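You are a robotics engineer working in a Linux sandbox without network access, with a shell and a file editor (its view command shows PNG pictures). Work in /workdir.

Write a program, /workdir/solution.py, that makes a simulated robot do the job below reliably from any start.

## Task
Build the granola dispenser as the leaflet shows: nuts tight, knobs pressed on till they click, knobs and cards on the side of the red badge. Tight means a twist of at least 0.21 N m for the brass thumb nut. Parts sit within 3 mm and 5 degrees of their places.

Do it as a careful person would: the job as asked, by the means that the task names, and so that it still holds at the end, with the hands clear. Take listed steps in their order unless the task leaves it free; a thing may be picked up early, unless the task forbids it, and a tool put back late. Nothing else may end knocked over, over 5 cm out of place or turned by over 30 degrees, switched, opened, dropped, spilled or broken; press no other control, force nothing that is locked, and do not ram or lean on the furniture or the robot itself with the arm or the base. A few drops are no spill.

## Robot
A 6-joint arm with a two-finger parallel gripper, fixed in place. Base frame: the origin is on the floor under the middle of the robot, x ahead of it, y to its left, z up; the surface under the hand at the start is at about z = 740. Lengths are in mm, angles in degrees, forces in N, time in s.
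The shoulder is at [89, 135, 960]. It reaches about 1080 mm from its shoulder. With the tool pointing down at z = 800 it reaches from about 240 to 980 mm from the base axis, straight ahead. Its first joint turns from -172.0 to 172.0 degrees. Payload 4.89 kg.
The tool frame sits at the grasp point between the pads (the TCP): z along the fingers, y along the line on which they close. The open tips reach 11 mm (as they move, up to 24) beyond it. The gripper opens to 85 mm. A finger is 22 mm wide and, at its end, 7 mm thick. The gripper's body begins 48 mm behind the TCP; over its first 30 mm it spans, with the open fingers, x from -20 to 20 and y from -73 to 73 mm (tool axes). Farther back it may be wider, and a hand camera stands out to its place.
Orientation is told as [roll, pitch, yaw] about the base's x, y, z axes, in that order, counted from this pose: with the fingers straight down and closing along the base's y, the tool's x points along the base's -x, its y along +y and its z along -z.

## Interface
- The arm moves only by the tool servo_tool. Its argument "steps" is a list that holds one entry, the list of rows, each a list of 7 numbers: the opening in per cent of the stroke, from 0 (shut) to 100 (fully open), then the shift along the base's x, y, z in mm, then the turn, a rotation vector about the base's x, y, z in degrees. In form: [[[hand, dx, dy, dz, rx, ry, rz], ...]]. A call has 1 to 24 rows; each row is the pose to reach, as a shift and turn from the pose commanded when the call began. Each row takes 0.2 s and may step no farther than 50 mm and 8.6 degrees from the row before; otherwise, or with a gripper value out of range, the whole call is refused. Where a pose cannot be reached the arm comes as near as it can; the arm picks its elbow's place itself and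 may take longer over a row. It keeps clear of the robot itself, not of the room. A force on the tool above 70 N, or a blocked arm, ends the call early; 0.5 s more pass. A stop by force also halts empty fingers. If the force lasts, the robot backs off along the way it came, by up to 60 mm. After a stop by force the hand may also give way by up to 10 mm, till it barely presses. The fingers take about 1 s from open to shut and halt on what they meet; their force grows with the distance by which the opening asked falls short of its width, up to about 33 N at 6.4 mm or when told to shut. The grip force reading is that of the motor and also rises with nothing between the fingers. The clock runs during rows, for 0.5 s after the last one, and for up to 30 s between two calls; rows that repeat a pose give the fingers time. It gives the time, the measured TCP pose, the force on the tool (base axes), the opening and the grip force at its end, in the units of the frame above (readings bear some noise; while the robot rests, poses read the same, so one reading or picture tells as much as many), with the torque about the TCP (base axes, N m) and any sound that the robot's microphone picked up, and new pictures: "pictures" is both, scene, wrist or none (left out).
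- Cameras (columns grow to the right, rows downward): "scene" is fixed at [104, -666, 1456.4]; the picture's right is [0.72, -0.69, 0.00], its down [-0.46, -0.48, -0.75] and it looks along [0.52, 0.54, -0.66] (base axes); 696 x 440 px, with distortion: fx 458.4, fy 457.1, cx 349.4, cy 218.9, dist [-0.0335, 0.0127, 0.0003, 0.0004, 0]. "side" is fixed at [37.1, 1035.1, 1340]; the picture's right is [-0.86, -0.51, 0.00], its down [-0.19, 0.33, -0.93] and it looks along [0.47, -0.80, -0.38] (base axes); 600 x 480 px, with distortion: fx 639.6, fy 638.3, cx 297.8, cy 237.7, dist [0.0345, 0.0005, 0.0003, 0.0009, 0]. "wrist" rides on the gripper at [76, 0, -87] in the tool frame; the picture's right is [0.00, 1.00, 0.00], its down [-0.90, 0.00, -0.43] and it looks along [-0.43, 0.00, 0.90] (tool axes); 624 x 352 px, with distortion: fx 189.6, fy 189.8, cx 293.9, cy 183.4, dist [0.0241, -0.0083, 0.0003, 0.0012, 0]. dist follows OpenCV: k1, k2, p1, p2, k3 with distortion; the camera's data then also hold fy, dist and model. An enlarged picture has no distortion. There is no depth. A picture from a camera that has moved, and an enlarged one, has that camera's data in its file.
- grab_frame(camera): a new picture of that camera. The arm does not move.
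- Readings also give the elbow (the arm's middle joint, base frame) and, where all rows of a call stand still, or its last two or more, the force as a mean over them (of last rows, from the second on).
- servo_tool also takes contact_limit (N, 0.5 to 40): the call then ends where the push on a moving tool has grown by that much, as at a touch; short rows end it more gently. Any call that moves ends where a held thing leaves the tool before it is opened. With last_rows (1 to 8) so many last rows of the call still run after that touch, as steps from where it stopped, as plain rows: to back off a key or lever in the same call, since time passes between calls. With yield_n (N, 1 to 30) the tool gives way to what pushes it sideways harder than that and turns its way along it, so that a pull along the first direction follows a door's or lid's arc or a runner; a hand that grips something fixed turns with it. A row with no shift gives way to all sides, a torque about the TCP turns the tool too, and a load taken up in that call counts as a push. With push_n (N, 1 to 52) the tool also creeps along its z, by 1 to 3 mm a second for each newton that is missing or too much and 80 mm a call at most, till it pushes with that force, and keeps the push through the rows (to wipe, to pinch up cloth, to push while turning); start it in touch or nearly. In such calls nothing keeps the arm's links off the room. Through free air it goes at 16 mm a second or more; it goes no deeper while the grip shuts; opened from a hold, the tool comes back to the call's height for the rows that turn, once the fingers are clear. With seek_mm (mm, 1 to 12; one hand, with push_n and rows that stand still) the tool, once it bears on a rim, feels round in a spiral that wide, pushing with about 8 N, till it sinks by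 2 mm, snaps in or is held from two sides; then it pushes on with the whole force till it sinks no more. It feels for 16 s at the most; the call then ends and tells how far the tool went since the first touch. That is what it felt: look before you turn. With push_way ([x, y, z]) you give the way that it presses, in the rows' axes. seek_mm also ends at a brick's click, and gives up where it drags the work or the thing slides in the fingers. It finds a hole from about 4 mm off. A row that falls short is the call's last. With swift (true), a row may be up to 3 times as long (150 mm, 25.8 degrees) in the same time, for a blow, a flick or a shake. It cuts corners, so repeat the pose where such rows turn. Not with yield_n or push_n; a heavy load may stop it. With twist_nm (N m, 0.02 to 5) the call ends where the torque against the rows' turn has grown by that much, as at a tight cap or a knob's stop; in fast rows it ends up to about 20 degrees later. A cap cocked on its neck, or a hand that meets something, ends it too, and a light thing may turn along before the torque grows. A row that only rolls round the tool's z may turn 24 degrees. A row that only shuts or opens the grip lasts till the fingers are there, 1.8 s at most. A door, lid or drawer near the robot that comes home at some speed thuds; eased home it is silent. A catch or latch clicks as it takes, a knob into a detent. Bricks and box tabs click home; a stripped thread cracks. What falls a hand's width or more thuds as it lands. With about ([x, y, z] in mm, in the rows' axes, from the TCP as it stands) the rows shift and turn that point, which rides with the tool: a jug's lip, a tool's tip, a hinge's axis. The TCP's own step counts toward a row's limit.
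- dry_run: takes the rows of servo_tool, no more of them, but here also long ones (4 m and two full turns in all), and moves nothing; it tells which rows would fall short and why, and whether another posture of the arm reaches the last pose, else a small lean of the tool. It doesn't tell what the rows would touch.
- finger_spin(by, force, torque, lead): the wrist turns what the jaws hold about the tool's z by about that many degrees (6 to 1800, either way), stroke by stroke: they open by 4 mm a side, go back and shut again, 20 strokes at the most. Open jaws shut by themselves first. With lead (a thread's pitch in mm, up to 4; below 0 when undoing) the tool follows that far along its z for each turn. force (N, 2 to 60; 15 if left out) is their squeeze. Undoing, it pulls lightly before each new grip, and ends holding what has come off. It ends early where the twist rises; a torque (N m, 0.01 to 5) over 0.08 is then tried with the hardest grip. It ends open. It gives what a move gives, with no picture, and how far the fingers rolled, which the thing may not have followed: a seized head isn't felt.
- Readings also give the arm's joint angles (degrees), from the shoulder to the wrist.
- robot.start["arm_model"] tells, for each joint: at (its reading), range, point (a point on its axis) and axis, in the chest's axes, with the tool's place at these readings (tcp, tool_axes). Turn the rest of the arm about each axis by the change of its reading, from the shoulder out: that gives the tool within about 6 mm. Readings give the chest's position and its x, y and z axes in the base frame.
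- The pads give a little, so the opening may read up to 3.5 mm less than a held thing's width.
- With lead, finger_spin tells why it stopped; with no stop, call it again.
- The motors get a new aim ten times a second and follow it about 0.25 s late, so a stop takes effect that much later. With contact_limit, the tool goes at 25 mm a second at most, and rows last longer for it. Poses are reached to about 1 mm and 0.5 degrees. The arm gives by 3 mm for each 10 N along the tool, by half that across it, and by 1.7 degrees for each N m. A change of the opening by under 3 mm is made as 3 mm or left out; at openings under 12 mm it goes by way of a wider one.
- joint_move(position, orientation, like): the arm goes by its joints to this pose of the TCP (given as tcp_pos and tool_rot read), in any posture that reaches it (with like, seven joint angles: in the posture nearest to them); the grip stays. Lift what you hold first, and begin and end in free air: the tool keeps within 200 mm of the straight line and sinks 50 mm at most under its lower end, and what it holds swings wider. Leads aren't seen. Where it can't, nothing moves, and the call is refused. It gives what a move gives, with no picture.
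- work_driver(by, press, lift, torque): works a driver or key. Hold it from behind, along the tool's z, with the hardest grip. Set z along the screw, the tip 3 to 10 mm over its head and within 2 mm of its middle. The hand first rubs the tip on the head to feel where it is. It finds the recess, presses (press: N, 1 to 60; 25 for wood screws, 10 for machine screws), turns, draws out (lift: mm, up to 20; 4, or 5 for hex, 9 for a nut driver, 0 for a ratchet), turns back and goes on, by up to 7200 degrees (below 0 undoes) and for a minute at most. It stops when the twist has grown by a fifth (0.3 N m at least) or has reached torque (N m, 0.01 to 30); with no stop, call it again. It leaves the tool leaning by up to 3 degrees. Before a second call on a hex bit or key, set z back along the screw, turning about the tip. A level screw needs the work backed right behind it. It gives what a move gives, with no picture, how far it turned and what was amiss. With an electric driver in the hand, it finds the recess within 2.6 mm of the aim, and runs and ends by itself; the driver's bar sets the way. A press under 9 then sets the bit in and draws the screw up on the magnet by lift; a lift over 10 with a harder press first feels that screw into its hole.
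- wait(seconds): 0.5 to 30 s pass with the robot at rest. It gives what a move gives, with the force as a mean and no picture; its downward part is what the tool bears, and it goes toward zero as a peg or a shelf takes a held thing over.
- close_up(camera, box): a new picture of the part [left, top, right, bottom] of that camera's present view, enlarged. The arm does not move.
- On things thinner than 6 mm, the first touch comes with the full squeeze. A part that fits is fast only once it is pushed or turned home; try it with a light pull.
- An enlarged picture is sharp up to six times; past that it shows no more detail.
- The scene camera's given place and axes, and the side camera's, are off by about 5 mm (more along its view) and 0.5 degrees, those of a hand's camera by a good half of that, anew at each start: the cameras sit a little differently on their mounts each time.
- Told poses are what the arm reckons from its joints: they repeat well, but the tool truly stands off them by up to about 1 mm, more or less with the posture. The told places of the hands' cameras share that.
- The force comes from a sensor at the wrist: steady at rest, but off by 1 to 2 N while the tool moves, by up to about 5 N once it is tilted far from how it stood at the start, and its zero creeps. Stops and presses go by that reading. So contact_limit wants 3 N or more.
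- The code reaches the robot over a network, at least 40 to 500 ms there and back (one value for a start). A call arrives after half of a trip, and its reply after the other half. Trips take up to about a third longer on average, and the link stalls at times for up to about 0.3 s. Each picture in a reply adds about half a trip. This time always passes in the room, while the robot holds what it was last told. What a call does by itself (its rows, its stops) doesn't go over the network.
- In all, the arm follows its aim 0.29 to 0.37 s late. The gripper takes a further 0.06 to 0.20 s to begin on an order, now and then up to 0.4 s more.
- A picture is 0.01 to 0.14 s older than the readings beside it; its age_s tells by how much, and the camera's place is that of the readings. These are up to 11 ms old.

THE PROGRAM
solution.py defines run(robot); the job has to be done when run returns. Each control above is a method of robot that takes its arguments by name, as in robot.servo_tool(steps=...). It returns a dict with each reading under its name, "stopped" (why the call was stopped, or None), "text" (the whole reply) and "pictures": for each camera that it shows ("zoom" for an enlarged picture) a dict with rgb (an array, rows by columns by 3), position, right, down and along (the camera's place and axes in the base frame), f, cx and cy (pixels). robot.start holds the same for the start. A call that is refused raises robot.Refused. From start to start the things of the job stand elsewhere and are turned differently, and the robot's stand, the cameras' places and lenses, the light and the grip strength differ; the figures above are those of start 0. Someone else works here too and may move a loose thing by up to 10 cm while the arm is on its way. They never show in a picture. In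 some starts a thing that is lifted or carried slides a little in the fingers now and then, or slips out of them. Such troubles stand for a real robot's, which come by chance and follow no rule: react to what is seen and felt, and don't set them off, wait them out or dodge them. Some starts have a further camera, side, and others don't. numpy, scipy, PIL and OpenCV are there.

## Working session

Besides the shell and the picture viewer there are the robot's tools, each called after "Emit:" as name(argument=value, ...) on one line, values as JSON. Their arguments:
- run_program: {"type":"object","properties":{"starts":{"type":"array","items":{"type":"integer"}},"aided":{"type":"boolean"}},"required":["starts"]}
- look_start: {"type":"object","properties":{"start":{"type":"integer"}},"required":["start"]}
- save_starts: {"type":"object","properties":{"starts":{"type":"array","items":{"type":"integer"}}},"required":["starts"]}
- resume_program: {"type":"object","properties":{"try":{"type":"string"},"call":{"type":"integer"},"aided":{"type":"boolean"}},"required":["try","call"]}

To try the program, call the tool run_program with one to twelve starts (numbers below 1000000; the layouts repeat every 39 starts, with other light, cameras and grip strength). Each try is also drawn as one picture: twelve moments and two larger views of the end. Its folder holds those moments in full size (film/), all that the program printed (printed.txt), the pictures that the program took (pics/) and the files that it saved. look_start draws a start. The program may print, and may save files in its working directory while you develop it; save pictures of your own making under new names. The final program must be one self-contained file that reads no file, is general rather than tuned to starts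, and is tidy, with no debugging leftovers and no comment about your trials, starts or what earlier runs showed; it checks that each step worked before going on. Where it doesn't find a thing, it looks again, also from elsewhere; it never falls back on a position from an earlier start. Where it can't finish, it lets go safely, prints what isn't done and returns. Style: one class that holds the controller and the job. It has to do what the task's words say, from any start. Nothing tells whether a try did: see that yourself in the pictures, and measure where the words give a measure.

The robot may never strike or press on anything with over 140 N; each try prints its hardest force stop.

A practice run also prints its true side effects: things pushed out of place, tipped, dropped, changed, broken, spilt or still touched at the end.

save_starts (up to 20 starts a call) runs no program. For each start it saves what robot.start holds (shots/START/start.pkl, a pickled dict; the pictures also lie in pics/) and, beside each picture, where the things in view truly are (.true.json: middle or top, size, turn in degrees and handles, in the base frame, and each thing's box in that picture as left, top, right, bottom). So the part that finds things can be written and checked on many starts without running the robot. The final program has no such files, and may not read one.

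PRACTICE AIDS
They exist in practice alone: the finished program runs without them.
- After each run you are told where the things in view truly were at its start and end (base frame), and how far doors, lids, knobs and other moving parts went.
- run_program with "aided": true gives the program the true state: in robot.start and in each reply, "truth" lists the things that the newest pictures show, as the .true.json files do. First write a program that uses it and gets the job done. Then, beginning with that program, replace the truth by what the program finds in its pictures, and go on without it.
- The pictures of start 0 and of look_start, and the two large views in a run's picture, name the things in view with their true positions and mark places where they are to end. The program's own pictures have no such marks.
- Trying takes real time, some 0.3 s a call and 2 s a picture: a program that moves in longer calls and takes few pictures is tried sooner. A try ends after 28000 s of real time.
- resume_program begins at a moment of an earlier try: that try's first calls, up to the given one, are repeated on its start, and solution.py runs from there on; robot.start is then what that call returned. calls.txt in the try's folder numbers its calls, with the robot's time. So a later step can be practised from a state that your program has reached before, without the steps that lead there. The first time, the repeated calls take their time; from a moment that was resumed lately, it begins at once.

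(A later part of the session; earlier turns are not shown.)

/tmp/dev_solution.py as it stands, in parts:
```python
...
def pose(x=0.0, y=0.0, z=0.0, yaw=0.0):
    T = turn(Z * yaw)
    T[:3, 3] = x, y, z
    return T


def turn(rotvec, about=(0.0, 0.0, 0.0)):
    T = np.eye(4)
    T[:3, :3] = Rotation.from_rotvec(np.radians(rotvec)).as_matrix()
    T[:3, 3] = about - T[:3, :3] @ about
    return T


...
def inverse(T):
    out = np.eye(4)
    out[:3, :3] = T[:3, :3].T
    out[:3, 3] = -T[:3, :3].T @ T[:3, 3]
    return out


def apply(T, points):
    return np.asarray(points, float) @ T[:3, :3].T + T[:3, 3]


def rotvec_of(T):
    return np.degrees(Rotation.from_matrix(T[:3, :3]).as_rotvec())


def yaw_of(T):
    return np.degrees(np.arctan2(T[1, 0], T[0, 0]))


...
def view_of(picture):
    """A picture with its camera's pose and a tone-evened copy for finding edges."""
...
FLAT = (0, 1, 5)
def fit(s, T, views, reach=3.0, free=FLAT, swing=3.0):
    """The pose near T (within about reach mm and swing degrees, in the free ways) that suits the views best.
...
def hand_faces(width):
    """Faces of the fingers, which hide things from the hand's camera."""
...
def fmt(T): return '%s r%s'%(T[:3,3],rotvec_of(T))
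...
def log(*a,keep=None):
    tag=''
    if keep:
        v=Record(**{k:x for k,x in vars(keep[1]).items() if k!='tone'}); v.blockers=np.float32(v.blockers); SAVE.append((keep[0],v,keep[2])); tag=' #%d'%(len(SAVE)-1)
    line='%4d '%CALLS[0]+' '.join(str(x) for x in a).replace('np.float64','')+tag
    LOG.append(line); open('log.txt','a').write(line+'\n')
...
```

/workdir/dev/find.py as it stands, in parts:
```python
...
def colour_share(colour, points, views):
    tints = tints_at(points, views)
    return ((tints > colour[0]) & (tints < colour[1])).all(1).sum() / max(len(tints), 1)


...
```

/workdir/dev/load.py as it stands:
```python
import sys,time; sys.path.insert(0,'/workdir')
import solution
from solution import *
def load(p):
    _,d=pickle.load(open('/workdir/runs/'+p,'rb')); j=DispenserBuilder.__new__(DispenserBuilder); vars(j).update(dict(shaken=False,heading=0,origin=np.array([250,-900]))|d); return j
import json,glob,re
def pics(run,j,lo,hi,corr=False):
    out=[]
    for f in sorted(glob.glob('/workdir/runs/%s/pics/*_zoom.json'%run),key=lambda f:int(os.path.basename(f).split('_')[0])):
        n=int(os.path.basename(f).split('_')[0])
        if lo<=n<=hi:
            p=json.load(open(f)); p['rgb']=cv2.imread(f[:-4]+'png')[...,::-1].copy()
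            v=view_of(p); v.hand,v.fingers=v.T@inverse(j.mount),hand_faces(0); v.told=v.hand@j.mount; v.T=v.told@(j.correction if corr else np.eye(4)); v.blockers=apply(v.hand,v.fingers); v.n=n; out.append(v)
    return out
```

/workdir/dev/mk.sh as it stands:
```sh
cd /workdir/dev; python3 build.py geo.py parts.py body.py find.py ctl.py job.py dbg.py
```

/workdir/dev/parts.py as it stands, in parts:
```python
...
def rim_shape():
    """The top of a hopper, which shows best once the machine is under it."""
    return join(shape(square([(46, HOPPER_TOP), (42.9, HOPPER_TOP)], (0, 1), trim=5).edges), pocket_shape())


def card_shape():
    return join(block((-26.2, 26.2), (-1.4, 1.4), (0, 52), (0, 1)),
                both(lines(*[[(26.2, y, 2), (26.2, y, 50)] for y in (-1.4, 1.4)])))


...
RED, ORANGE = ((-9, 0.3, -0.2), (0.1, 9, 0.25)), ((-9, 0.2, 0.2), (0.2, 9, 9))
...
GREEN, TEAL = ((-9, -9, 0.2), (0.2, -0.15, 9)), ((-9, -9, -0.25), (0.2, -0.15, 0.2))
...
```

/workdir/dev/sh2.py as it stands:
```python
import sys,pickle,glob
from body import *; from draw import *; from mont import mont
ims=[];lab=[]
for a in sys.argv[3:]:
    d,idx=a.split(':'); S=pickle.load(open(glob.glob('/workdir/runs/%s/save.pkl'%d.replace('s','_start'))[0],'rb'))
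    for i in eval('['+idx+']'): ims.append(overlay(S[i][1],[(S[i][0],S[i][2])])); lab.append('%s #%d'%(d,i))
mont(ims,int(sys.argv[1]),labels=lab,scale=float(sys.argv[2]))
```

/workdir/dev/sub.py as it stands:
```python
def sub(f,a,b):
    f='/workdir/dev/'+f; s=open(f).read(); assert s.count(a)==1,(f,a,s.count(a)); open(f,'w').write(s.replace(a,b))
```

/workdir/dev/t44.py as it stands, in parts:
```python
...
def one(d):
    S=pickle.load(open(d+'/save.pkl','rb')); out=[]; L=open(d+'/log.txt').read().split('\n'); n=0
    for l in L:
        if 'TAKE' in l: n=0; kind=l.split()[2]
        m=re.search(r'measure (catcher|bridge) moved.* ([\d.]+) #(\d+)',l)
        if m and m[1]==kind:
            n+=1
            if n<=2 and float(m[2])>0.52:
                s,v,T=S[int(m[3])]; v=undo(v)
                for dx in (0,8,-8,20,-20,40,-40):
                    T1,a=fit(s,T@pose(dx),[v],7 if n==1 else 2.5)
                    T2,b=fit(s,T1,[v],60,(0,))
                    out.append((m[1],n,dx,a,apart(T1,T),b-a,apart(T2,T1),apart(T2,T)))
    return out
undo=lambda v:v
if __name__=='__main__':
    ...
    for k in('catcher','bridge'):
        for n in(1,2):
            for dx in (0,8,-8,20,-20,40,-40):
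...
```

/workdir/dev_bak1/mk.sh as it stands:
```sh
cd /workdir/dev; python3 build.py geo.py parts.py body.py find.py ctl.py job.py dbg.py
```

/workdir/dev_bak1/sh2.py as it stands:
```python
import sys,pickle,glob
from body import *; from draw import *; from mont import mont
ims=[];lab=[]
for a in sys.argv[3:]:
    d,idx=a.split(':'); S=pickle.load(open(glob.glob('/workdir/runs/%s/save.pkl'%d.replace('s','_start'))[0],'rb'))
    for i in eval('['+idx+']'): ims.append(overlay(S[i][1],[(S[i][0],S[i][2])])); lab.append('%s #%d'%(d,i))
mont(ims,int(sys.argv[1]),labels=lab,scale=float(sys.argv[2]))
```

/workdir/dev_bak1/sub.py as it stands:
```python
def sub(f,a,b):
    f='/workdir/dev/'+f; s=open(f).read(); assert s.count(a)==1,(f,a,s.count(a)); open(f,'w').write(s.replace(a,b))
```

```bash
cd /workdir/dev; grep -n "^def \|^class " geo.py find.py body.py parts.py | cut -c1-140; sed -n '/^def view_of/,/^def /p;/^def fit(/,/^def /p' geo.py
```

```text
geo.py:14:def pose(x=0.0, y=0.0, z=0.0, yaw=0.0):
geo.py:20:def turn(rotvec, about=(0.0, 0.0, 0.0)):
geo.py:27:def shift(vector):
geo.py:33:def inverse(T):
geo.py:40:def apply(T, points):
geo.py:44:def rotvec_of(T):
geo.py:48:def yaw_of(T):
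geo.py:52:def tilt_of(T):
geo.py:56:def apart(A, B):
geo.py:61:def wrap(angle, period=360.0):
geo.py:65:def unit(v):
geo.py:69:def twisted(T, twist):
geo.py:76:def shape(edges=(), faces=(), rods=()):
geo.py:82:def join(*shapes):
geo.py:87:def placed(s, T):
geo.py:91:def both(s):
geo.py:96:def lofted(rings, marked, trim=0.0, ribs=()):
geo.py:104:def square(profile, marked=(), longer=0.0, trim=3.0, ribs=()):
geo.py:111:def lathe(profile, marked=(), outlined=(), sides=20):
geo.py:121:def block(xs, ys, zs, marked=(), trim=1.0):
geo.py:127:def lines(*edges):
geo.py:131:def corners_of(s, T=np.eye(4)):
geo.py:135:def middle_of(s, T=np.eye(4)):
geo.py:140:def laid(s, tilt, spin=0):
geo.py:146:def skin_of(s, count=120):
geo.py:154:def hidden(points, eye, faces):
geo.py:171:def visible_pieces(s, eye, blockers=None, length=10.0):
geo.py:193:def view_of(picture):
geo.py:205:def project(view, points):
geo.py:219:def inside(view, pixels, border=2):
geo.py:223:def sample(image, pixels):
geo.py:231:def edge_evidence(s, T, view, reach, length=10.0):
geo.py:268:def twist_rates(evidence, T):
geo.py:274:def stacked(found):
geo.py:282:def agreement(evidence, moved, blur):
geo.py:290:def settle(evidence, rates, start, spread, blurs):
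geo.py:304:def fit(s, T, views, reach=3.0, free=FLAT, swing=3.0):
geo.py:336:def fit_lying(s, T, views, reach=3.0, free=FLAT, swing=3.0):
geo.py:343:def proof(s, T, views):
geo.py:349:def calibration(s, T, views):
find.py:9:def slopes(view):
find.py:19:def edge_rays(view):
find.py:32:def rays_of(view, pixels):
find.py:36:def landing(view, rays, height):
find.py:41:def edge_layer(views, rays, height, corner, size):
find.py:66:def edge_volume(views, corner, size, height):
find.py:75:def template(s):
find.py:84:def candidates(s, period, volume, corner, allowed, count):
find.py:103:def tint_of(rgb):
find.py:108:def bare_masks(views):
find.py:122:def showing(views, point, count=4):
find.py:128:def tints_at(points, views):
find.py:139:def colour_share(colour, points, views):
find.py:144:def pocket_merit(T, views):
find.py:151:def facing(name, T, views):
find.py:160:def examine(name, T, views):
find.py:170:def overlap(one, other):
find.py:175:def detect(views, wanted, corner, allowed):
find.py:191:def on_leaflet(view, T):
find.py:199:def discount(view, known, leaflets):
find.py:212:def colour_on(thing, T, views):
find.py:219:def lying(thing, views, corner, allowed, floor, hunches=()):
find.py:238:def print_amount(T, views):
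find.py:246:def right_way_up(name, T, views, floor):
find.py:260:def plan_points(corner, size, z=0.0):
find.py:264:def seen_bare(views, masks, points):
find.py:273:def table_top(bare):
find.py:280:def grown(cells, margin):
find.py:284:def find_leaflet(free, corner, near):
find.py:301:def covered(things, corner, size, margin, above=-np.inf):
find.py:312:def strangers(views, masks, unexplained, corner):
body.py:7:def tip_reach(width):
body.py:13:def hand_balls(width):
body.py:26:def hand_faces(width):
body.py:35:def arm_of(model, chest):
body.py:46:def posture(arm, hand):
body.py:76:def drawn_in(arm, hand, most=60):
body.py:82:def moved_balls(T, balls):
body.py:87:def part_balls(name):
body.py:97:def surface_of(name):
body.py:106:def round_about(point, radius):
body.py:110:def points_of(thing):
body.py:114:def boxes_of(things):
body.py:121:def gaps(balls, boxes):
body.py:128:def lean_and_yaw(T):
body.py:135:def coordinates(T):
body.py:141:def pose_at(c):
body.py:145:def eased(a, b, step):
body.py:153:def hand_on(way, lean):
body.py:160:def hold_of(part, way, grasp, meet, come, cost, hover=None):
body.py:169:def standing_holds(part, leans):
body.py:175:def fingers_fit(name, way, grasp, width):
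body.py:183:def lying_holds(part):
body.py:202:def touches(arm, point):
body.py:211:def seats(part, home, grasp):
body.py:220:def parkings(part, places, hold):
body.py:232:def settle_in(part, home):
body.py:238:def in_place(part, home):
parts.py:14:def stud_shape():
parts.py:19:def stand_shape():
parts.py:26:def bridge_shape():
parts.py:34:def housing_shape():
parts.py:48:def wheel_shape(whole=True):
parts.py:60:def pocket_shape():
parts.py:67:def hopper_shape(clear=True):
parts.py:74:def rim_shape():
parts.py:79:def card_shape():
parts.py:84:def holder_shape(slots=SLOTS):
parts.py:88:def grip(width, low, opening, yaws, x=0.0, y=0.0, cost=0.0):
parts.py:93:def wall_grips(width, low, opening, out, sides):
parts.py:98:def pinch(width, middle, opening, yaws, aside=7, cost=0.0, margin=2.0):
parts.py:103:def wall_pinches(width, height, opening, out, sides, along=(0,), cost=0.0, margin=2.0):
parts.py:108:def kind(form, boxes, period=360, grips=(), depth=0.0, pinches=()):
parts.py:158:def thing_of(name, T, **more):
parts.py:165:def spots(x, y, z):
def view_of(picture):
    """A picture with its camera's pose and a tone-evened copy for finding edges."""
    told = np.eye(4)
    u, _, vt = np.linalg.svd(np.stack([picture['right'], picture['down'], picture['along']], 1))
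    told[:3, :3], told[:3, 3] = u @ vt, picture['position']
    tone = cv2.GaussianBlur(16 * np.sqrt(picture['rgb'].astype(np.float32) + 6), (0, 0), 0.7)
    return Record(rgb=picture['rgb'], tone=tone, told=told, T=told, size=picture['rgb'].shape[1::-1],
                  f=np.array([picture['f'], picture.get('fy', picture['f'])]),
                  c=np.array([picture['cx'], picture['cy']]), dist=picture.get('dist'),
                  blockers=np.zeros((0, 4, 3)), taken=None)


def project(view, points):
def fit(s, T, views, reach=3.0, free=FLAT, swing=3.0):
    """The pose near T (within about reach mm and swing degrees, in the free ways) that suits the views best.

    Returns the pose and the share of the visible edges that the pictures bear out."""
    free, score = list(free), 0.0
    radius = np.linalg.norm(s.edges[..., :2], axis=-1).max()
    while True:
        limits = np.array([reach] * 3 + [swing] * 3)[free]
        scope = reach + (np.radians(swing) * radius * 0.7 if max(free) > 2 else 0)
        found = [e for e in (edge_evidence(s, T, v, 1.2 * scope + 0.5) for v in views) if e]
        if sum(len(e.points) for e in found) < 4:
            return T, 0.0
        evidence = stacked(found)
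        rates = twist_rates(evidence, T)[:, free]
        last = reach <= 1.0
        count = {1: 81, 2: 13, 3: 7}.get(len(free), 5)
        blur = max(0.4, scope / max(5, count - 2))
        if last or len(free) > 4:
            x, score = settle(evidence, rates, 0 * limits, limits * 3, (blur * 1.5, blur, 0.3 if last else blur / 2))
        else:
            grid = np.array(list(itertools.product(np.linspace(-1, 1, count), repeat=len(free)))) * limits
            totals = agreement(evidence, grid @ rates.T, blur)[0] @ evidence.weight
            x, score = max((settle(evidence, rates, grid[i], limits * 3, (blur, blur / 2, 0.3))
                            for i in np.argsort(-totals)[:6]), key=lambda result: result[1])
        twist = np.zeros(6)
        twist[free] = x
        T = twisted(T, twist)
        if last:
            return T, score
        reach, swing = (1.0, min(swing, np.degrees(1 / radius))) if reach <= 4 else (reach / 3, swing / 2.5)


def fit_lying(s, T, views, reach=3.0, free=FLAT, swing=3.0):
```

```bash
cd /workdir/dev; python3 - <<'E'
from sub import sub
sub('t44.py',"undo=lambda v:v","def undo(v):\n    v.tone=cv2.GaussianBlur(16*np.sqrt(v.rgb.astype(np.float32)+6),(0,0),0.7); return v")
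sub('t44.py',"n=0\n    for l","n=0; kind=None\n    for l")
E
sh mk.sh; nproc; time timeout 560 python3 t44.py 2>&1 | tail -32
```

```text
2
catcher 1 0 N 37 fooled 0 flagged 0 fixed 0 false 0 moved>5 0 gain 
catcher 1 8 N 37 fooled 0 flagged 0 fixed 0 false 0 moved>5 0 gain 
catcher 1 -8 N 37 fooled 0 flagged 0 fixed 0 false 0 moved>5 0 gain 
catcher 1 20 N 37 fooled 37 flagged 33 fixed 37 false 0 moved>5 0 gain 0.01
catcher 1 -20 N 37 fooled 37 flagged 32 fixed 37 false 0 moved>5 0 gain -0.03
catcher 1 40 N 37 fooled 37 flagged 28 fixed 37 false 0 moved>5 0 gain -0.06
catcher 1 -40 N 37 fooled 37 flagged 31 fixed 37 false 0 moved>5 0 gain -0.03
catcher 2 0 N 36 fooled 0 flagged 0 fixed 0 false 0 moved>5 0 gain 
catcher 2 8 N 36 fooled 34 flagged 4 fixed 34 false 0 moved>5 0 gain -0.04
catcher 2 -8 N 36 fooled 35 flagged 30 fixed 35 false 0 moved>5 0 gain -0.03
catcher 2 20 N 36 fooled 36 flagged 25 fixed 36 false 0 moved>5 0 gain 0.01
catcher 2 -20 N 36 fooled 36 flagged 31 fixed 36 false 0 moved>5 0 gain -0.04
catcher 2 40 N 36 fooled 36 flagged 30 fixed 36 false 0 moved>5 0 gain -0.1
catcher 2 -40 N 36 fooled 36 flagged 33 fixed 36 false 0 moved>5 0 gain -0.04
bridge 1 0 N 34 fooled 0 flagged 0 fixed 0 false 0 moved>5 0 gain 
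bridge 1 8 N 34 fooled 0 flagged 0 fixed 0 false 0 moved>5 0 gain 
bridge 1 -8 N 34 fooled 0 flagged 0 fixed 0 false 0 moved>5 0 gain 
bridge 1 20 N 34 fooled 29 flagged 29 fixed 29 false 0 moved>5 0 gain 0.13
bridge 1 -20 N 34 fooled 29 flagged 29 fixed 29 false 0 moved>5 0 gain 0.14
bridge 1 40 N 34 fooled 0 flagged 0 fixed 0 false 0 moved>5 0 gain 
bridge 1 -40 N 34 fooled 0 flagged 0 fixed 0 false 0 moved>5 0 gain 
bridge 2 0 N 33 fooled 0 flagged 0 fixed 0 false 0 moved>5 0 gain 
bridge 2 8 N 33 fooled 18 flagged 0 fixed 18 false 0 moved>5 0 gain 0.07
bridge 2 -8 N 33 fooled 6 flagged 3 fixed 6 false 0 moved>5 0 gain 0.14
bridge 2 20 N 33 fooled 22 flagged 22 fixed 22 false 0 moved>5 0 gain 0.24
bridge 2 -20 N 33 fooled 10 flagged 10 fixed 10 false 0 moved>5 0 gain 0.23
bridge 2 40 N 33 fooled 0 flagged 0 fixed 0 false 0 moved>5 0 gain 
bridge 2 -40 N 33 fooled 0 flagged 0 fixed 0 false 0 moved>5 0 gain 
real	0m50.600s
user	1m31.:00s
sys	0m4.327s
```

```bash
cd /workdir/dev; sed -n 60,204p parts.py; sed -n 205,242p body.py
```

```text
def pocket_shape():
    cheek = join(block((28.2, 30.7), (-53.6, -46), (73, 98), (1,), 0.3),
                 lines([(30.7, -53.6, 74), (30.7, -53.6, 97)], [(28.2, -53.6, 77), (28.2, -53.6, 97)],
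                       [(0, -53.6, 73), (30, -53.6, 73)], [(0, -53.6, 76), (27, -53.6, 76)]))
    return join(both(cheek), block((-30.7, 30.7), (-53.6, -46), (73, 76)))


def hopper_shape(clear=True):
    """The hopper; if clear, its walls hide nothing."""
    glass = square([(16.7, 0), (19.7, 0), (19.7, 13.4), (46, 38.3), (46, HOPPER_TOP), (42.9, HOPPER_TOP), (42.9, 38.3)],
                   range(7), trim=5, ribs=(1, 2, 3))
    return join(shape(glass.edges) if clear else glass, pocket_shape())


def rim_shape():
    """The top of a hopper, which shows best once the machine is under it."""
    return join(shape(square([(46, HOPPER_TOP), (42.9, HOPPER_TOP)], (0, 1), trim=5).edges), pocket_shape())


def card_shape():
    return join(block((-26.2, 26.2), (-1.4, 1.4), (0, 52), (0, 1)),
                both(lines(*[[(26.2, y, 2), (26.2, y, 50)] for y in (-1.4, 1.4)])))


def holder_shape(slots=SLOTS):
    return join(block((-33.8, 33.8), (-35.6, 35.6), (0, 22), (0, 1)), *[placed(card_shape(), slot) for slot in slots])


def grip(width, low, opening, yaws, x=0.0, y=0.0, cost=0.0):
    """A way to hold a part: its width there, the height of the finger tips and the hand's turns over (x, y)."""
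    return [Record(width=width, low=low, opening=opening, T=pose(x, y, 0, yaw), cost=cost) for yaw in yaws]


def wall_grips(width, low, opening, out, sides):
    """Ways to pinch the walls on these sides, which stand so far out from the middle."""
    return [way for side in sides for way in grip(width, low, opening, (side, side + 180), *apply(pose(yaw=side), Y * out)[:2])]


def pinch(width, middle, opening, yaws, aside=7, cost=0.0, margin=2.0):
    """Ways to hold a part round this point however it lies, with the point up to aside mm off the middle of the pads."""
    return [Record(width=width, opening=opening, T=pose(*middle, yaw), aside=aside, cost=cost, margin=margin) for yaw in yaws]


def wall_pinches(width, height, opening, out, sides, along=(0,), cost=0.0, margin=2.0):
    return [way for side in sides for x in along
            for way in pinch(width, apply(pose(yaw=side), (x, out, height)), opening, (side, side + 180), 7, cost + abs(x) / 10, margin)]


def kind(form, boxes, period=360, grips=(), depth=0.0, pinches=()):
    """boxes (half x, half y, foot, top, middle x, middle y) enclose the part; it looks the same after a turn by
    period (0: after any); depth is how far it slides into its seat. Grips are for building it in, pinches for
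    setting it upright or aside."""
    return Record(shape=form, boxes=[tuple(b) + (0, 0)[len(b) - 4:] for b in boxes], period=period, grips=grips,
                  depth=depth, pinches=pinches)


FOUR, TWO, ROUND = (0, 90, 180, 270), (0, 180), range(0, 360, 15)
KINDS = {
    'stand': kind(stand_shape(), [(130, 60, 0, 13)] + [(10, 15, 0, STUD_TOP, x, 0) for x in (-STUD_X, STUD_X)]),
    'stud': kind(stud_shape(), [(4, 4, POST_TOP, STUD_TOP)], 0),
    'leaflet': kind(None, [(217, 148.5, -3, 11, 0, 148.5)]),
    'easel': kind(None, [(215, 110, 0, 15, 0, 112), (215, 60, 0, 110, 0, 155), (215, 32, 0, 195, 0, 155)]),
    'catcher': kind(square([(28.9, 2.8), (28.9, 16.9), (25.9, 16.9), (25.9, 4.5), (0, 4.5)], range(3), 73.5, 5),
                    [(102.5, 29, 0, 17)], 180,
                    [g for x in (-15, 0, 15) for g in grip(58, 6.5, 74, TWO, x, cost=abs(x) / 5)], 107,
                    [p for x in (0, -30, 30) for p in pinch(58, (x, 0, 10), 74, TWO)] + wall_pinches(3, 12, 20, 27.4, TWO, cost=10)),
    'bridge': kind(bridge_shape(), [(128, 36, 0, 10)], 180, grip(72, 1.8, 85, TWO), 20,
                   [p for x in (0, -30, 30) for p in pinch(72, (x, 0, 5), 85, TWO)] + pinch(56.4, Z * 5, 68, (90, 270), cost=2)),
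    'nut': kind(lathe([(4.2, 0), (6, 0), (6, 5.7), (13.85, 5.7), (13.85, 17.3), (4.2, 17.3), (4.2, 0)], range(6), (1, 3), 16),
                [(13, 13, 0, 17.5)], 0, grip(28, 6, 42, ROUND), 2.4, pinch(28, Z * 11.5, 40, ROUND)),
    'chute': kind(square([(16.8, 0), (23.7, 11.5), (23.7, 22.4), (29, 22.4), (29, 36.3), (25.9, 36.3), (24.9, 35.1),
                          (24.9, 26.4), (19.9, 26.4), (19.9, 11.5), (15.2, 0)], (0, 1, 3, 4, 5, 6, 7, 8, 10), ribs=(0, 1, 3)),
                  [(29, 29, 0, 36.3)], 90, grip(58, 24.5, 72, FOUR), 22.4,
                  pinch(58, Z * 29.4, 72, FOUR) + wall_pinches(4, 33, 22, 27, FOUR, (0, -7, 7), 12)),
    'housing': kind(housing_shape(), [(28.7, 28.7, 0, 61)], 180, grip(57.4, 42, 72, TWO) + grip(57.4, 38, 72, (90, 270)), 7.1,
                    pinch(57.4, Z * 42, 72, FOUR) + pinch(57.4, Z * 24, 72, FOUR)
                    + wall_pinches(3.7, 57, 22, 26.8, (90, 270), (0, -7, 7), 12) + wall_pinches(3.7, 57, 22, 26.8, TWO, (-13, 13), 14)),
    'wheel': kind(wheel_shape(), [(21, 22.5, 0, 38.4), (8, 44, 11, 27.5, 0, -11)], 360,
                  grip(16, 10, 30, (90, 270), y=-45.5), 50, pinch(16, (0, -39, AXLE_HEIGHT), 30, (90, 270)) + pinch(44.4, Z * 38, 54, TWO, cost=6)),
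    'knob': kind(lathe([(4.2, 12), (4.2, 0), (17, 0), (17, 18.2), (15, 20.3), (0, 20.3)], (1, 2, 3, 4), (2,), 16),
                 [(16, 16, 0, 20.3)], 0, grip(34.5, 2, 48, ROUND), KNOB_DEPTH, pinch(34.5, Z * 9.5, 46, ROUND)),
    'seal': kind(square([(24.2, 0), (24.2, 6.3), (29, 6.3), (29, 15.2), (21.8, 15.2), (20.6, 13.9), (20.6, 0), (24.2, 0)], (0, 2, 3, 5, 6)),
                 [(29, 29, 0, 15.2)], 90, grip(58, 7.5, 72, FOUR), 6.3,
                 pinch(58, Z * 10.7, 70, FOUR) + wall_pinches(8, 10, 24, 25, FOUR, (0, -7, 7), 10)),
    'hopper': kind(hopper_shape(), [(46, 46, 25, 104), (24, 24, 0, 25), (31, 4, 73, 98, 0, -50)], 360,
                   wall_grips(3, 80, 26, 44.5, (0, 90, 270)), 13.4,
                   wall_pinches(3, 92, 24, 44.5, (0, 90, 270), (0, -22, 22)) + pinch(39.4, Z * 6, 54, FOUR, 10)),
    'card': kind(card_shape(), [(26.5, 1.5, 0, 52)], 360, grip(3, 34, 20, TWO), 29,
                 pinch(3, Z * 42, 20, TWO) + pinch(52.4, Z * 42, 58, (90, 270), 11)),
    'holder': kind(holder_shape(), [(34, 36, 0, 22)]),
    'lid': kind(join(square([(0, 7.1), (38.4, 7.1), (38.4, 0), (41.4, 0), (41.4, 7.1), (45.4, 7.1), (45.4, 10.3), (0, 10.3)],
                            (2, 3, 5, 6), trim=5),
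                     lathe([(11.9, 10.3), (11.9, 27.3), (10, 29.5), (0, 29.5)], (0, 1, 2), (0,), 16)),
                [(45.5, 45.5, 0, 10.4), (11, 11, 10, 29.5)], 90, grip(23.8, 12.5, 40, ROUND), 7.1,
                pinch(23.8, Z * 22, 40, ROUND) + wall_pinches(3, 0, 16, 39.9, FOUR, cost=10, margin=0.2)),
}


def thing_of(name, T, **more):
    """A thing in the room. If it is doubtful it has to be looked for, first in its likely poses; a card in the holder has a slot."""
    known = dict(shape=KINDS[name].shape, boxes=KINDS[name].boxes) if name in KINDS else dict(shape=None)
    state = dict(colour=SKINS.get(name), built=False, doubtful=False, parked=False, likely=(), slot=None, side=0)
    return Record(kind=name, T=T, **known | state | more)


def spots(x, y, z):
    return [(a * x, b * y, z) for a in (-1, 1) for b in (-1, 1)]


# Colours are bounds on brightness, red over green and green over blue, as logarithms against the table's.
DARK, PALE = ((-9, -0.2, -0.2), (-0.45, 0.2, 0.2)), ((-0.55, -0.13, -0.13), (9, 0.13, 0.13))
RED, ORANGE = ((-9, 0.3, -0.2), (0.1, 9, 0.25)), ((-9, 0.2, 0.2), (0.2, 9, 9))
BRASS, WOOD = ((-9, -0.1, 0.2), (9, 0.45, 9)), ((-0.9, 0.08, 0.1), (0.1, 0.45, 0.5))
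GREEN, TEAL = ((-9, -9, 0.2), (0.2, -0.15, 9)), ((-9, -9, -0.25), (0.2, -0.15, 0.2))
GREY = (-1.4, -0.2, -0.2), (9, 0.2, 0.2)

# How many of each kind there are, and the colours that it shows at which of its points.
KIT = {
    'stand': (1, [(RED, [(x, -49, 10.2) for x in (-42, -34, 34, 42)])]),
    'catcher': (1, [(DARK, spots(50, 10, 4.5))]),
    'bridge': (1, [(WOOD, spots(90, 20, 10))]),
    'nut': (2, [(BRASS, spots(6.4, 6.4, 17.3))]),
    'chute': (2, [(DARK, spots(22.4, 10, 26.4) + spots(10, 22.4, 26.4))]),
    'housing': (2, [(PALE, spots(26.8, 15, 61) + spots(17, 26.8, 61))]),
    'wheel': (2, [(ORANGE, spots(9, 12, 22))]),
    'knob': (2, [(DARK, spots(7, 7, 20.3))]),
    'seal': (2, [(GREEN, spots(25.4, 12, 15.2) + spots(12, 25.4, 15.2))]),
    'hopper': (2, [(GREY, spots(30, 30, 30))]),
    'holder': (1, [(colour, apply(slot, spots(20, 0.7, 52) + spots(22, 0, 48))) for colour, slot in zip((ORANGE, TEAL), SLOTS)]),
    'lid': (2, [(DARK, spots(28, 28, 10.3))]),
}
SKINS = {name: looks[0][0] for name, (_, looks) in KIT.items()} | dict(stand=GREY, housing=GREY, holder=GREY)

# The leaflet's steps: the part, its side as seen from the badge (-1 left, 1 right), what it goes on, and where on that.
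STEPS = [('catcher', 0, 'stand', pose(z=11)), ('bridge', 0, 'stand', pose(z=POST_TOP))] + [
    (name, side, on, pose(side * x) @ place) for name, on, x, place in (
        ('nut', 'stud', 0, pose(z=STUD_TOP - 2.4)),
        ('chute', 'bridge', BAY_X, pose(z=-12.4)),
        ('housing', 'chute', 0, pose(z=28.9)),
        ('wheel', 'housing', 0, pose(z=32.6 - AXLE_HEIGHT)),
        ('knob', 'wheel', 0, pose(0, KNOB_DEPTH - SPINDLE_END, AXLE_HEIGHT) @ turn(X * 90)),
        ('seal', 'housing', 0, pose(z=54.7)),
        ('hopper', 'seal', 0, pose(z=1.8)),
        ('card', 'hopper', 0, pose(0, -48.3, 76)),
        ('lid', 'hopper', 0, pose(z=97))) for side in (-1, 1)]
    for lean, toward, yaw in itertools.product((0, 15, 30, 45, 60), range(10, 360, 30), TWO):
        hand = pose(yaw=inward + toward) @ turn(Y * lean) @ pose(yaw=yaw)
        corners = apply(hand, tips)
        yield shift(point - corners[corners[:, 2] < corners[:, 2].min() + 1].mean(0)) @ hand


def seats(part, home, grasp):
    """The poses that are as good as home for the part when it is held so, each with a cost."""
    if part.kind == 'knob':
        upright = max(range(0, 360, 2), key=lambda yaw: (home @ pose(yaw=yaw) @ grasp)[2, 2])
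        return [(home @ pose(yaw=upright + yaw), 0) for yaw in (0, 20, -20, 40, -40)]
    period = 180 if part.kind == 'card' and part.slot is None else KINDS[part.kind].period or 30
    return [(home @ pose(yaw=yaw), 0) for yaw in range(0, 360, period)]


def parkings(part, places, hold):
    """The poses in which this hold can set the part down on these places, each with a cost.

    A knob is best laid on its side, as it goes on level; all else is best upright."""
    for off, tilt in sorted((abs(abs(tilt) - 90 * (part.kind == 'knob')), tilt) for tilt in range(-165, 181, 15)):
        lie = laid(KINDS[part.kind].shape, tilt, -90 - yaw_of(hold.way.T))
        hand = lie @ hold.grasp
        if hand[2, 2] > 0.45 and apply(hand, hand_balls(hold.way.width)[:24, :3])[:, 2].min() > 0.6:
            for (rank, place), yaw in itertools.product(enumerate(places), range(0, 360, 45)):
                yield pose(*place, yaw) @ lie, off / 2 + 15 * (off > 80) + rank


def settle_in(part, home):
    """Notes that the part is built in, where a wheel may turn on its axle and a hopper may rock on its seal."""
    part.T, part.built = home @ pose(z=-NUT_TRAVEL * (part.kind == 'nut')), True
    part.shape = {'wheel': wheel_shape(whole=False), 'hopper': rim_shape()}.get(part.kind, part.shape)


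def in_place(part, home):
    """Whether the part is in that pose, or in one that is as good."""
    off, period = inverse(home) @ part.T, KINDS[part.kind].period
    turned = abs(wrap(yaw_of(off), 180 if part.kind == 'card' else period)) if period else 0
    return np.linalg.norm(middle_of(part.shape, off) - middle_of(part.shape)) < 2.5 and max(tilt_of(off), turned) < 3.5
```

```bash
cd /workdir/dev; sed -i 's/if n<=2 and/if n==3 and/; s/for n in(1,2)/for n in(3,)/; s/in (0,8,-8,20,-20,40,-40)/in (0,8,-20,40)/g' t44.py; timeout 560 python3 t44.py 2>&1 | tail -10; python3 pm.py /workdir/runs/060_start266 2 600 160,169 2>&1 | tail -2; cat pm.py | head -20
```

```text
catcher 3 0 N 36 fooled 2 flagged 0 fixed 0 false 0 moved>5 0 gain 0.0
catcher 3 8 N 36 fooled 20 flagged 1 fixed 8 false 0 moved>5 0 gain -0.04
catcher 3 -20 N 36 fooled 36 flagged 23 fixed 8 false 0 moved>5 0 gain -0.13
catcher 3 40 N 36 fooled 36 flagged 33 fixed 23 false 0 moved>5 0 gain 0.0
bridge 3 0 N 33 fooled 0 flagged 0 fixed 0 false 0 moved>5 0 gain 
bridge 3 8 N 33 fooled 19 flagged 2 fixed 19 false 0 moved>5 0 gain 0.08
bridge 3 -20 N 33 fooled 24 flagged 24 fixed 24 false 0 moved>5 0 gain 0.15
bridge 3 40 N 33 fooled 0 flagged 0 fixed 0 false 0 moved>5 0 gain 
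                          ~~~~^^^^^^^^^^^^^^^^^^^^^^^^^^^^^^^^^^
FileNotFoundError: [Errno 2] No such file or directory: '/workdir/runs//workdir/runs/060_start266/calls.txt'
import sys,glob,cv2,numpy as np,os,json
run,cols,w=sys.argv[1],int(sys.argv[2]),int(sys.argv[3])
F=sorted(glob.glob('/workdir/runs/%s/pics/*_zoom.png'%run),key=lambda f:int(os.path.basename(f).split('_')[0]))
C=[l.split() for l in open('/workdir/runs/%s/calls.txt'%run) if 'close_up' in l]
if len(sys.argv)==4:
    print(len(F),len(C))
    print(' '.join('%d:%s:%s'%(k,c[0],','.join('%d'%v for v in json.load(open(f[:-3]+'json'))['position'])) for k,(f,c) in enumerate(zip(F,C)) if cols<=k<=w)); sys.exit()
ims=[]
for k in map(int,sys.argv[4].split(',')):
    im=cv2.imread(F[k]); im=cv2.resize(im,(w,w*352//624),interpolation=cv2.INTER_AREA); cv2.putText(im,'%d c%s'%(k,C[k][0]),(3,14),0,0.5,(0,255,255),1); ims.append(im)
while len(ims)%cols: ims.append(0*ims[0])
cv2.imwrite('/tmp/a.png',np.vstack([np.hstack(ims[i:i+cols]) for i in range(0,len(ims),cols)]))
```

```bash
cd /workdir/dev; python3 pm.py 060_start266 2 600 160,169; ls /workdir/runs/060_start266; cat /workdir/runs/060_start266/printed.txt
```

```text
calls.txt
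film
film.png
pics
printed.txt
solution.py
While fitting the card: the card is not seen in its place.
Stopped: the card is not to be found.
Not done: right card, left lid, right lid.
```

View /tmp/a.png

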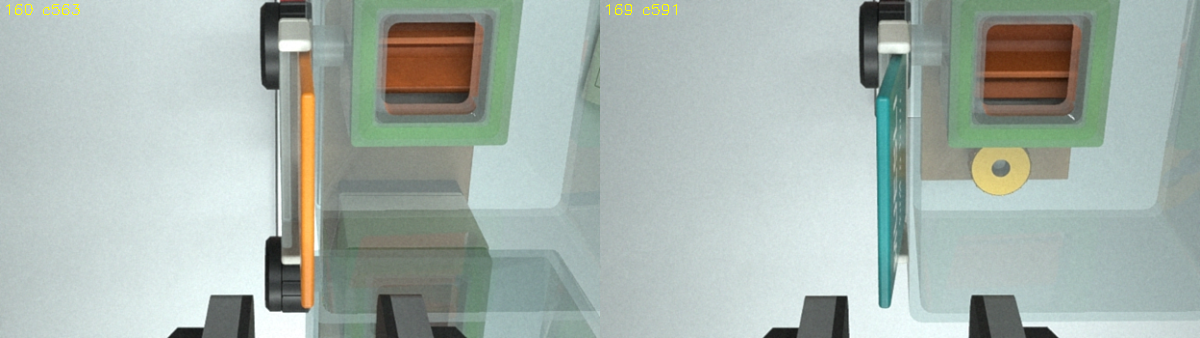

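```bash
cd /workdir/dev; cat > t45.py <<'E'
from load import *
from t44 import undo
solution.log=lambda *a,**k:0
F=sorted(glob.glob('/workdir/runs/060_start266/pics/*_zoom.json'),key=lambda f:int(os.path.basename(f).split('_')[0]))
j=load('059_start250/ck_card1.pkl')
for k in (160,169):
    p=json.load(open(F[k])); p['rgb']=cv2.imread(F[k][:-4]+'png')[...,::-1].copy(); v=view_of(p); hand=v.T@inverse(j.mount); v.blockers=apply(hand,hand_faces(20))
    best=[]
    for yaw in (0,180):
        T=pose(*hand[:2,3],988,yaw_of(hand)+yaw)@pose(0,48.3,-76)
        T,s=fit(rim_shape(),T,[v],8); best.append((s,T))
    s,T=max(best,key=lambda b:b[0]); C=T@pose(0,-48.3,76); print(k,'rim',s,fmt(T))
    v.blockers=np.concatenate([v.blockers,apply(T,rim_shape().faces)])
    for free,reach in ((FLAT,3),((0,1,3,5),3),((0,1,3),3),((0,1,3,5),4),((1,3),3)):
        D,sc=fit(card_shape(),C,[v],reach,free); print('  ',free,reach,round(sc,2),fmt(inverse(C)@D))
R=[]
for d in sorted(glob.glob('/workdir/runs/05[459]_*')):
    S=pickle.load(open(d+'/save.pkl','rb')); L=open(d+'/log.txt').read().split('\n')
    for a,b in zip(L,L[1:]):
        m=re.search(r'measure card moved.* ([\d.]+) #(\d+)',a)
        if m and ('checkpoint' in b or 'TROUBLE' in b):
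            s,v,T=S[int(m[2])]; v=undo(v); r=[float(m[1])]
            for free,reach in (((0,1,3,5),3),((0,1,3),3)):
                D,sc=fit(s,T,[v],reach,free); r+=[sc,rotvec_of(inverse(T)@D)[0],fit(s,T@pose(0,-14),[v],reach,free)[1],fit(s,T@pose(0,14),[v],reach,free)[1]]
            R.append(r)
R=np.array(R); print(len(R)); print(np.percentile(R,[0,5,50,95,100],axis=0))
E
timeout 500 python3 t45.py 2>&1 | tail -22
```

```text
160 rim 0.6155075593684763 [843.36 -99.81 912.  ] r[  0.     0.   -89.27]
   (0, 1, 5) 3 0.82 [0.04 3.3  0.  ] r[ 0.    0.   -0.18]
   (0, 1, 3, 5) 3 0.87 [0.45 3.79 0.  ] r[ 0.56 -0.    0.  ]
   (0, 1, 3) 3 0.87 [0.42 3.8  0.  ] r[ 0.57 -0.   -0.  ]
   (0, 1, 3, 5) 4 0.87 [0.46 3.79 0.  ] r[ 0.56 -0.   -0.  ]
   (1, 3) 3 0.88 [0.   3.85 0.  ] r[ 0.63 -0.    0.  ]
169 rim 0.6574315160258996 [ 846.24 -204.51  912.  ] r[ -0.    -0.   -90.18]
   (0, 1, 5) 3 0.65 [0.48 3.32 0.  ] r[0.   0.   0.35]
   (0, 1, 3, 5) 3 0.72 [ 0.   -1.89 -0.04] r[ 2.27 -0.    0.48]
   (0, 1, 3) 3 0.71 [ 2.2  -1.79 -0.04] r[ 2.37 -0.   -0.  ]
   (0, 1, 3, 5) 4 0.72 [-5.04 -4.51 -0.01] r[-0.66 -0.01 -0.56]
   (1, 3) 3 0.62 [ 0.   -0.59  0.02] r[ 3.65 -0.   -0.  ]
60
[[ 0.63  0.62 -0.41  0.08  0.28  0.63 -0.41  0.03  0.24]
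 [ 0.74  0.78 -0.22  0.18  0.3   0.78 -0.21  0.16  0.3 ]
 [ 0.88  0.89  0.01  0.34  0.38  0.88  0.01  0.25  0.37]
 [ 0.91  0.92  0.39  0.44  0.52  0.92  0.37  0.41  0.5 ]
 [ 0.93  0.93  0.61  0.61  0.55  0.93  0.61  0.51  0.51]]
```

```bash
cd /workdir/dev; cat > t46.py <<'E'
from load import *
solution.log=lambda *a,**k:0
F=sorted(glob.glob('/workdir/runs/060_start266/pics/*_zoom.json'),key=lambda f:int(os.path.basename(f).split('_')[0]))
j=load('059_start250/ck_card1.pkl')
for k in (160,169):
    p=json.load(open(F[k])); p['rgb']=cv2.imread(F[k][:-4]+'png')[...,::-1].copy(); v=view_of(p); hand=v.T@inverse(j.mount); v.blockers=apply(hand,hand_faces(20)); print(fmt(hand))
    if k==160:
        C=pose(*hand[:2,3],988,-89.3); C,s=fit(card_shape(),C,[v],5); rel=C[:3,3]-hand[:3,3]; print(rel,s)
    C=pose(*(hand[:3,3]+rel),-89.6); T=C@pose(0,48.3,-76)
    v.blockers=np.concatenate([v.blockers,apply(T,rim_shape().faces)])
    for dy in(-0.7,0,0.7):
      out=[]
      for lean in(0,4,-4):
        G=C@pose(0,dy)@turn(X*lean)
        D,sc=fit(card_shape(),G,[v],3,FLAT); out.append('%.2f %s'%(sc,(inverse(C)@D)[:2,3]))
      D,sc=fit(card_shape(),C@pose(0,dy),[v],3,(0,1,3,5)); print(k,dy,out,round(sc,2),fmt(inverse(C)@D))
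E
timeout 500 python3 t46.py 2>&1 | tail -22; grep -h -A12 "TAKE card" /workdir/runs/059_start250/log.txt | cut -c1-150 | tail -14;  grep -h "measure card" /workdir/runs/059_start25[0-3]/log.txt | cut -c1-120 | tail -8
```

```text
[ 796.96  -99.96 1114.92] r[  0.84  -0.55 -89.57]
[   1.4    -0.04 -126.92] 0.7594804750769756
160 -0.7 ['0.82 [-0.05 -0.02]', '0.50 [-3.34  1.37]', '0.56 [-5.17 -3.61]'] 0.87 [ 0.96  0.56 -0.  ] r[ 0.62 -0.    0.26]
160 0 ['0.82 [-0.04 -0.01]', '0.54 [-5.08  3.59]', '0.55 [-5.16 -3.62]'] 0.87 [ 1.    0.57 -0.  ] r[ 0.63 -0.    0.26]
160 0.7 ['0.82 [-0.05 -0.02]', '0.54 [-5.07  3.59]', '0.38 [-0.11 -2.7 ]'] 0.87 [0.86 0.58 0.  ] r[0.66 0.   0.26]
[ 797.15 -204.04 1114.93] r[  0.31  -0.4  -90.13]
169 -0.7 ['0.66 [-2.99 -0.81]', '0.61 [ 1.24 -0.94]', '0.55 [-2.74 -1.58]'] 0.68 [ 0.21 -2.51 -0.04] r[ 2.26  0.   -0.08]
169 0 ['0.66 [-3.73 -0.82]', '0.61 [ 1.21 -0.94]', '0.57 [-0.88 -0.93]'] 0.7 [ 0.12 -2.51 -0.04] r[ 2.27  0.   -0.16]
169 0.7 ['0.65 [-1.68  2.65]', '0.61 [ 1.21 -0.94]', '0.55 [-1.7  -1.28]'] 0.58 [-1.53  4.12  0.  ] r[ 2.14 -0.   -0.16]
 578    measure hopper moved [ 0.25 -0.44  0.  ] r[ 0.    0.   -0.13] 0.41 #239
 578 TAKE card [ 706.31 -460.61  745.75] r[ -0.   -0.  -91.6] lean 0 -> 0 to tilt 0 [ 847.11 -103.11] cost 2.4  width 3 t 1590.2
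 580    measure holder moved [-0.42 -0.24  0.  ] r[ 0.    0.   -0.04] 0.74 #240
 583    measure holder moved [-0.02 -0.22  0.  ] r[ 0.    0.   -0.06] 0.75 #241
 586    grip 2.8 20.8 [-0.2 -1.3 -0.2]
 587    measure card moved [0.   0.06 0.  ] r[0. 0. 0.] 0.74 #242
 587    grasp off plan [ 0.01 -0.53  0.05] r[ 0.04  0.07 -0.24]
 587    in hand [-0.69  0.12 -0.67] r[0.   2.38 0.25] 0.68 #243
 596    stop touch [ 0.2 -0.8  1.1]
 596    short [ 0.01 -0.79 18.7 ] [-0.5 -0.   0.9]
 599    short [0.21 0.61 1.  ] [-0.6 -0.4  1.4]
 603    measure card moved [0.47 0.04 0.  ] r[ 0.    0.   -0.26] 0.86 #244
 603 checkpoint lid -1
 609    measure hopper moved [ 0.04 -2.7   0.  ] r[0.   0.   0.38] 0.4 #245
 539    measure card moved [0.   0.51 0.  ] r[0. 0. 0.] 0.84 #193
 553    measure card moved [0.66 0.21 0.  ] r[ 0.    0.   -0.29] 0.89 #195
 568    measure card moved [0.   0.45 0.  ] r[0. 0. 0.] 0.84 #199
 581    measure card moved [3.99 3.01 0.  ] r[0.   0.   0.36] 0.71 #201
 651    measure card moved [ 0.   -0.63  0.  ] r[0. 0. 0.] 0.82 #223
 665    measure card moved [-0.46 -0.01  0.  ] r[0.   0.   0.26] 0.86 #225
 680    measure card moved [ 0.   -0.26  0.  ] r[0. 0. 0.] 0.81 #229
 693    measure card moved [-1.25 -0.15  0.  ] r[0.   0.   0.24] 0.88 #231
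```

```bash
cd /workdir/dev; sed -n 103,160p find.py; sed -n 212,258p find.py
```

```text
def tint_of(rgb):
    """Colours as logarithms: brightness, red over green and green over blue."""
    return np.log(np.asarray(rgb, np.float32) + 8) @ np.array([[1 / 3, 1, 0], [1 / 3, -1, 1], [1 / 3, 0, -1]], np.float32)


def bare_masks(views):
    """For each view, where it shows bare table: wide smooth stretches of the commonest light colour."""
    tints = [tint_of(cv2.blur(view.rgb, (5, 5))) for view in views]
    some = np.vstack([tint[::8, ::8].reshape(-1, 3) for tint in tints])
    table = np.median(some[some[:, 0] >= np.percentile(some[:, 0], 55)], axis=0)
    masks = []
    for view, tint in zip(views, tints):
        slope, _, floor = slopes(view)
        plain = (slope < floor) & ((abs(tint - table)[..., 1:].max(2) < 0.1) | (view.rgb.max(2) > 250))
        _, label, stats, _ = cv2.connectedComponentsWithStats(cv2.erode(np.uint8(plain), np.ones((3, 3))), connectivity=4)
        masks.append(cv2.dilate(np.uint8((label > 0) & (stats[label, cv2.CC_STAT_AREA] > 5000)), np.ones((5, 5))))
    return masks


def showing(views, point, count=4):
    """The nearest views that have this point in them."""
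    seeing = [view for view in views if inside(view, project(view, point), 10)]
    return sorted(seeing, key=lambda view: np.linalg.norm(view.T[:3, 3] - point))[:count]


def tints_at(points, views):
    """The colours that the views show at these points, against the light parts of each picture."""
    found = [np.zeros((0, 3))]
    for view in views if len(points) else ():
        pixels = project(view, points)
        all_over = tint_of(view.rgb[::12, ::12].reshape(-1, 3))
        table = np.median(all_over[all_over[:, 0] >= np.percentile(all_over[:, 0], 70)], axis=0)
        found.append((tint_of(sample(view.rgb, pixels)) - table)[inside(view, pixels)])
    return np.vstack(found)


def colour_share(colour, points, views):
    tints = tints_at(points, views)
    return ((tints > colour[0]) & (tints < colour[1])).all(1).sum() / max(len(tints), 1)


def pocket_merit(T, views):
    """How much the front of a hopper in this pose looks like its pocket, which is beige."""
    points = [(x, y, 76) for x in range(-28, 29, 8) for y in (-52, -50, -48)] + [(x, -50, z) for x in (-29.5, 29.5) for z in (82, 90, 97)]
    warmth = tints_at(apply(T, points), views)[:, 1:].sum(1)
    return np.clip(warmth, -0.05, 0.15).sum() / max(len(warmth), 20) + 0.1 * fit(pocket_shape(), T, views, 1.0, (1,))[1]


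def facing(name, T, views):
    """T turned so that the badge, the orange card or the pocket is in front, and how well the colours suit it."""
    if name == 'hopper':
        T = max((T @ pose(yaw=yaw) for yaw in FOUR), key=lambda T: pocket_merit(T, views))
    options = [T, T @ pose(yaw=180)] if name in ('stand', 'holder') else [T]
    shares = [max(colour_share(colour, apply(T, points), views) for colour, points in KIT[name][1]) for T in options]
    return options[np.argmax(shares)], max(shares)


def examine(name, T, views):
def colour_on(thing, T, views):
    """The share of the thing's colour on what the views show of it in this pose."""
    skin, faces = apply(T, skin_of(thing.shape)), apply(T, thing.shape.faces)
    return np.mean([colour_share(thing.colour, skin[~hidden(skin, view.T[:3, 3], np.concatenate([faces, view.blockers]))], [view])
                    for view in views])


def lying(thing, views, corner, allowed, floor, hunches=()):
    """The poses, standing or fallen, in which the views may show this thing, the likeliest first."""
    form, period, options, found = thing.shape, KINDS[thing.kind].period, [], []
    lies = [(laid(form, tilt, spin), 360 if tilt % 180 else min(period, 90))
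            for tilt in (range(0, 181, 15) if KINDS[thing.kind].pinches else (0,)) for spin in range(0, period or 1, 90)]
    height = max(corners_of(form, lie)[:, 2].max() for lie, _ in lies) + LAYER * len(allowed)
    volume = edge_volume(views, corner, allowed.shape[1:], height)
    for lie, turns in lies:
        options += [(score + 0.1 * (lie[2, 2] > 0.99), T @ lie)
                    for score, T in candidates(placed(form, lie), turns, volume, corner, allowed, 4)]
    for T in [*hunches] + [T for _, T in sorted(options, key=lambda option: -option[0])]:
        seeing = showing(views, middle_of(form, T))
        if len(found) < 24 and seeing and colour_on(thing, T, seeing) > 0.12:
            T, share = fit_lying(form, fit_lying(form, T, seeing, 4, FLAT, 5)[0], seeing, 3, range(6), 5)
            colour, sunk = colour_on(thing, T, seeing), max(0, floor - 1.5 - corners_of(form, T)[:, 2].min())
            found.append(Record(T=T, share=share, colour=colour, merit=proof(form, T, seeing) * min(1, 2 * colour) / (1 + sunk / 4)))
    return sorted(found, key=lambda option: -option.merit)


def print_amount(T, views):
    """How much print the views show where a card in this pose has its headline."""
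    x, z = np.meshgrid(np.arange(-21, 21, 0.6), np.arange(34, 47, 0.6))
    patches = [sample(view.tone, project(view, apply(T, np.dstack([x, 0 * x + 1.4 * np.sign((view.T - T)[:3, 3] @ T[:3, 1]), z]))))
               for view in views]
    return sum(abs(patch - cv2.blur(patch, (7, 7))).mean() for patch in patches)


def right_way_up(name, T, views, floor):
    """Of the poses that have the same outline as T, the true or the most upright one; exact if it stands on the floor."""
    if name == 'card':          # on its edge it can only have slid back into a slot
        T = max((T @ turn(Y * a, Z * 26) for a in FOUR), key=lambda T: T[2, 2] if abs(T[2, 1]) < 0.2 else
                print_amount(T, views) - print_amount(T @ turn(Y * 180, Z * 26), views))
    if name == 'wheel':
        T = max((T @ turn(Y * a, Z * AXLE_HEIGHT) for a in range(360)), key=lambda T: T[2, 2])
    if name == 'bridge':
        T = max((T @ turn(X * a, Z * 5) for a in TWO), key=lambda T: T[2, 2])
    if tilt_of(T) < 5 and abs(T[2, 3] - floor) < 2.5:
        T = pose(*T[:2, 3], floor, yaw_of(T))
    return facing(name, T, views)[0] if name in KIT and tilt_of(T) < 12 else T
```

```bash
cd /workdir/dev; cat > t47.py <<'E'
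from load import *
solution.log=lambda *a,**k:0
def sh(col,T,v): return max(colour_share(col, apply(T, [(x, y, 52) for x in range(-20, 21, 4)]), [v]) for y in range(-5, 6))
F=sorted(glob.glob('/workdir/runs/060_start266/pics/*_zoom.json'),key=lambda f:int(os.path.basename(f).split('_')[0]))
j=load('059_start250/ck_card1.pkl')
for k,col in ((160,ORANGE),(169,TEAL)):
    p=json.load(open(F[k])); p['rgb']=cv2.imread(F[k][:-4]+'png')[...,::-1].copy(); v=view_of(p); hand=v.T@inverse(j.mount)
    print(sh(col,pose(*(hand[:3,3]+(1.4,0,-127)),-89.6),v))
R=[]
for d in sorted(glob.glob('/workdir/runs/05[459]_*')):
    S=pickle.load(open(d+'/save.pkl','rb')); L=open(d+'/log.txt').read().split('\n')
    for a,b in zip(L,L[1:]):
        m=re.search(r'measure card moved.* ([\d.]+) #(\d+)',a)
        if m and ('checkpoint' in b or 'TROUBLE' in b):
            s,v,T=S[int(m[2])]; col,other=(ORANGE,TEAL) if 'card' in b else (TEAL,ORANGE)
            R.append([sh(col,T,v),sh(other,T,v),sh(col,T@pose(0,-10),v),sh(col,T@pose(0,10),v)])
            if R[-1][0]<0.9 or float(m[1])<0.75: print(d[-12:],a[:100],R[-1])
R=np.array(R); print(len(R)); print(np.percentile(R,[0,5,50,95,100],axis=0))
E
timeout 500 python3 t47.py 2>&1 | tail -22 | cut -c1-200
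```

```text
1.0
1.0
055_start246  675    measure card moved [ 1.99 -0.05  0.  ] r[0.   0.   0.16] 0.73 #229 [np.float64(1.0), np.float64(0.0), np.float64(0.0), np.float64(0.0)]
059_start252  581    measure card moved [3.99 3.01 0.  ] r[0.   0.   0.36] 0.71 #201 [np.float64(0.6363636363636364), np.float64(0.0), np.float64(1.0), np.float64(0.0)]
059_start254  697    measure card moved [0.39 0.02 0.  ] r[ 0.    0.   -0.58] 0.81 #244 [np.float64(0.2727272727272727), np.float64(0.0), np.float64(0.0), np.float64(0.0)]
059_start257 1033    measure card moved [0.23 0.28 0.  ] r[0.  0.  1.3] 0.63 #296 [np.float64(0.6363636363636364), np.float64(0.2727272727272727), np.float64(0.0), np.float64(0.2727272727272727)]
059_start257 1064    measure card moved [0.16 0.87 0.  ] r[0.   0.   0.29] 0.74 #302 [np.float64(1.0), np.float64(0.0), np.float64(0.0), np.float64(0.0)]
60
[[0.27 0.   0.   0.  ]
 [0.98 0.   0.   0.  ]
 [1.   0.   0.   0.  ]
 [1.   0.   0.   0.18]
 [1.   0.27 1.   0.27]]
```

```bash
cd /workdir/dev; python3 sh2.py 3 0.7 059s252:201 059s254:244 059s257:296 2>&1 | tail -3
```

```text
(no output)
```

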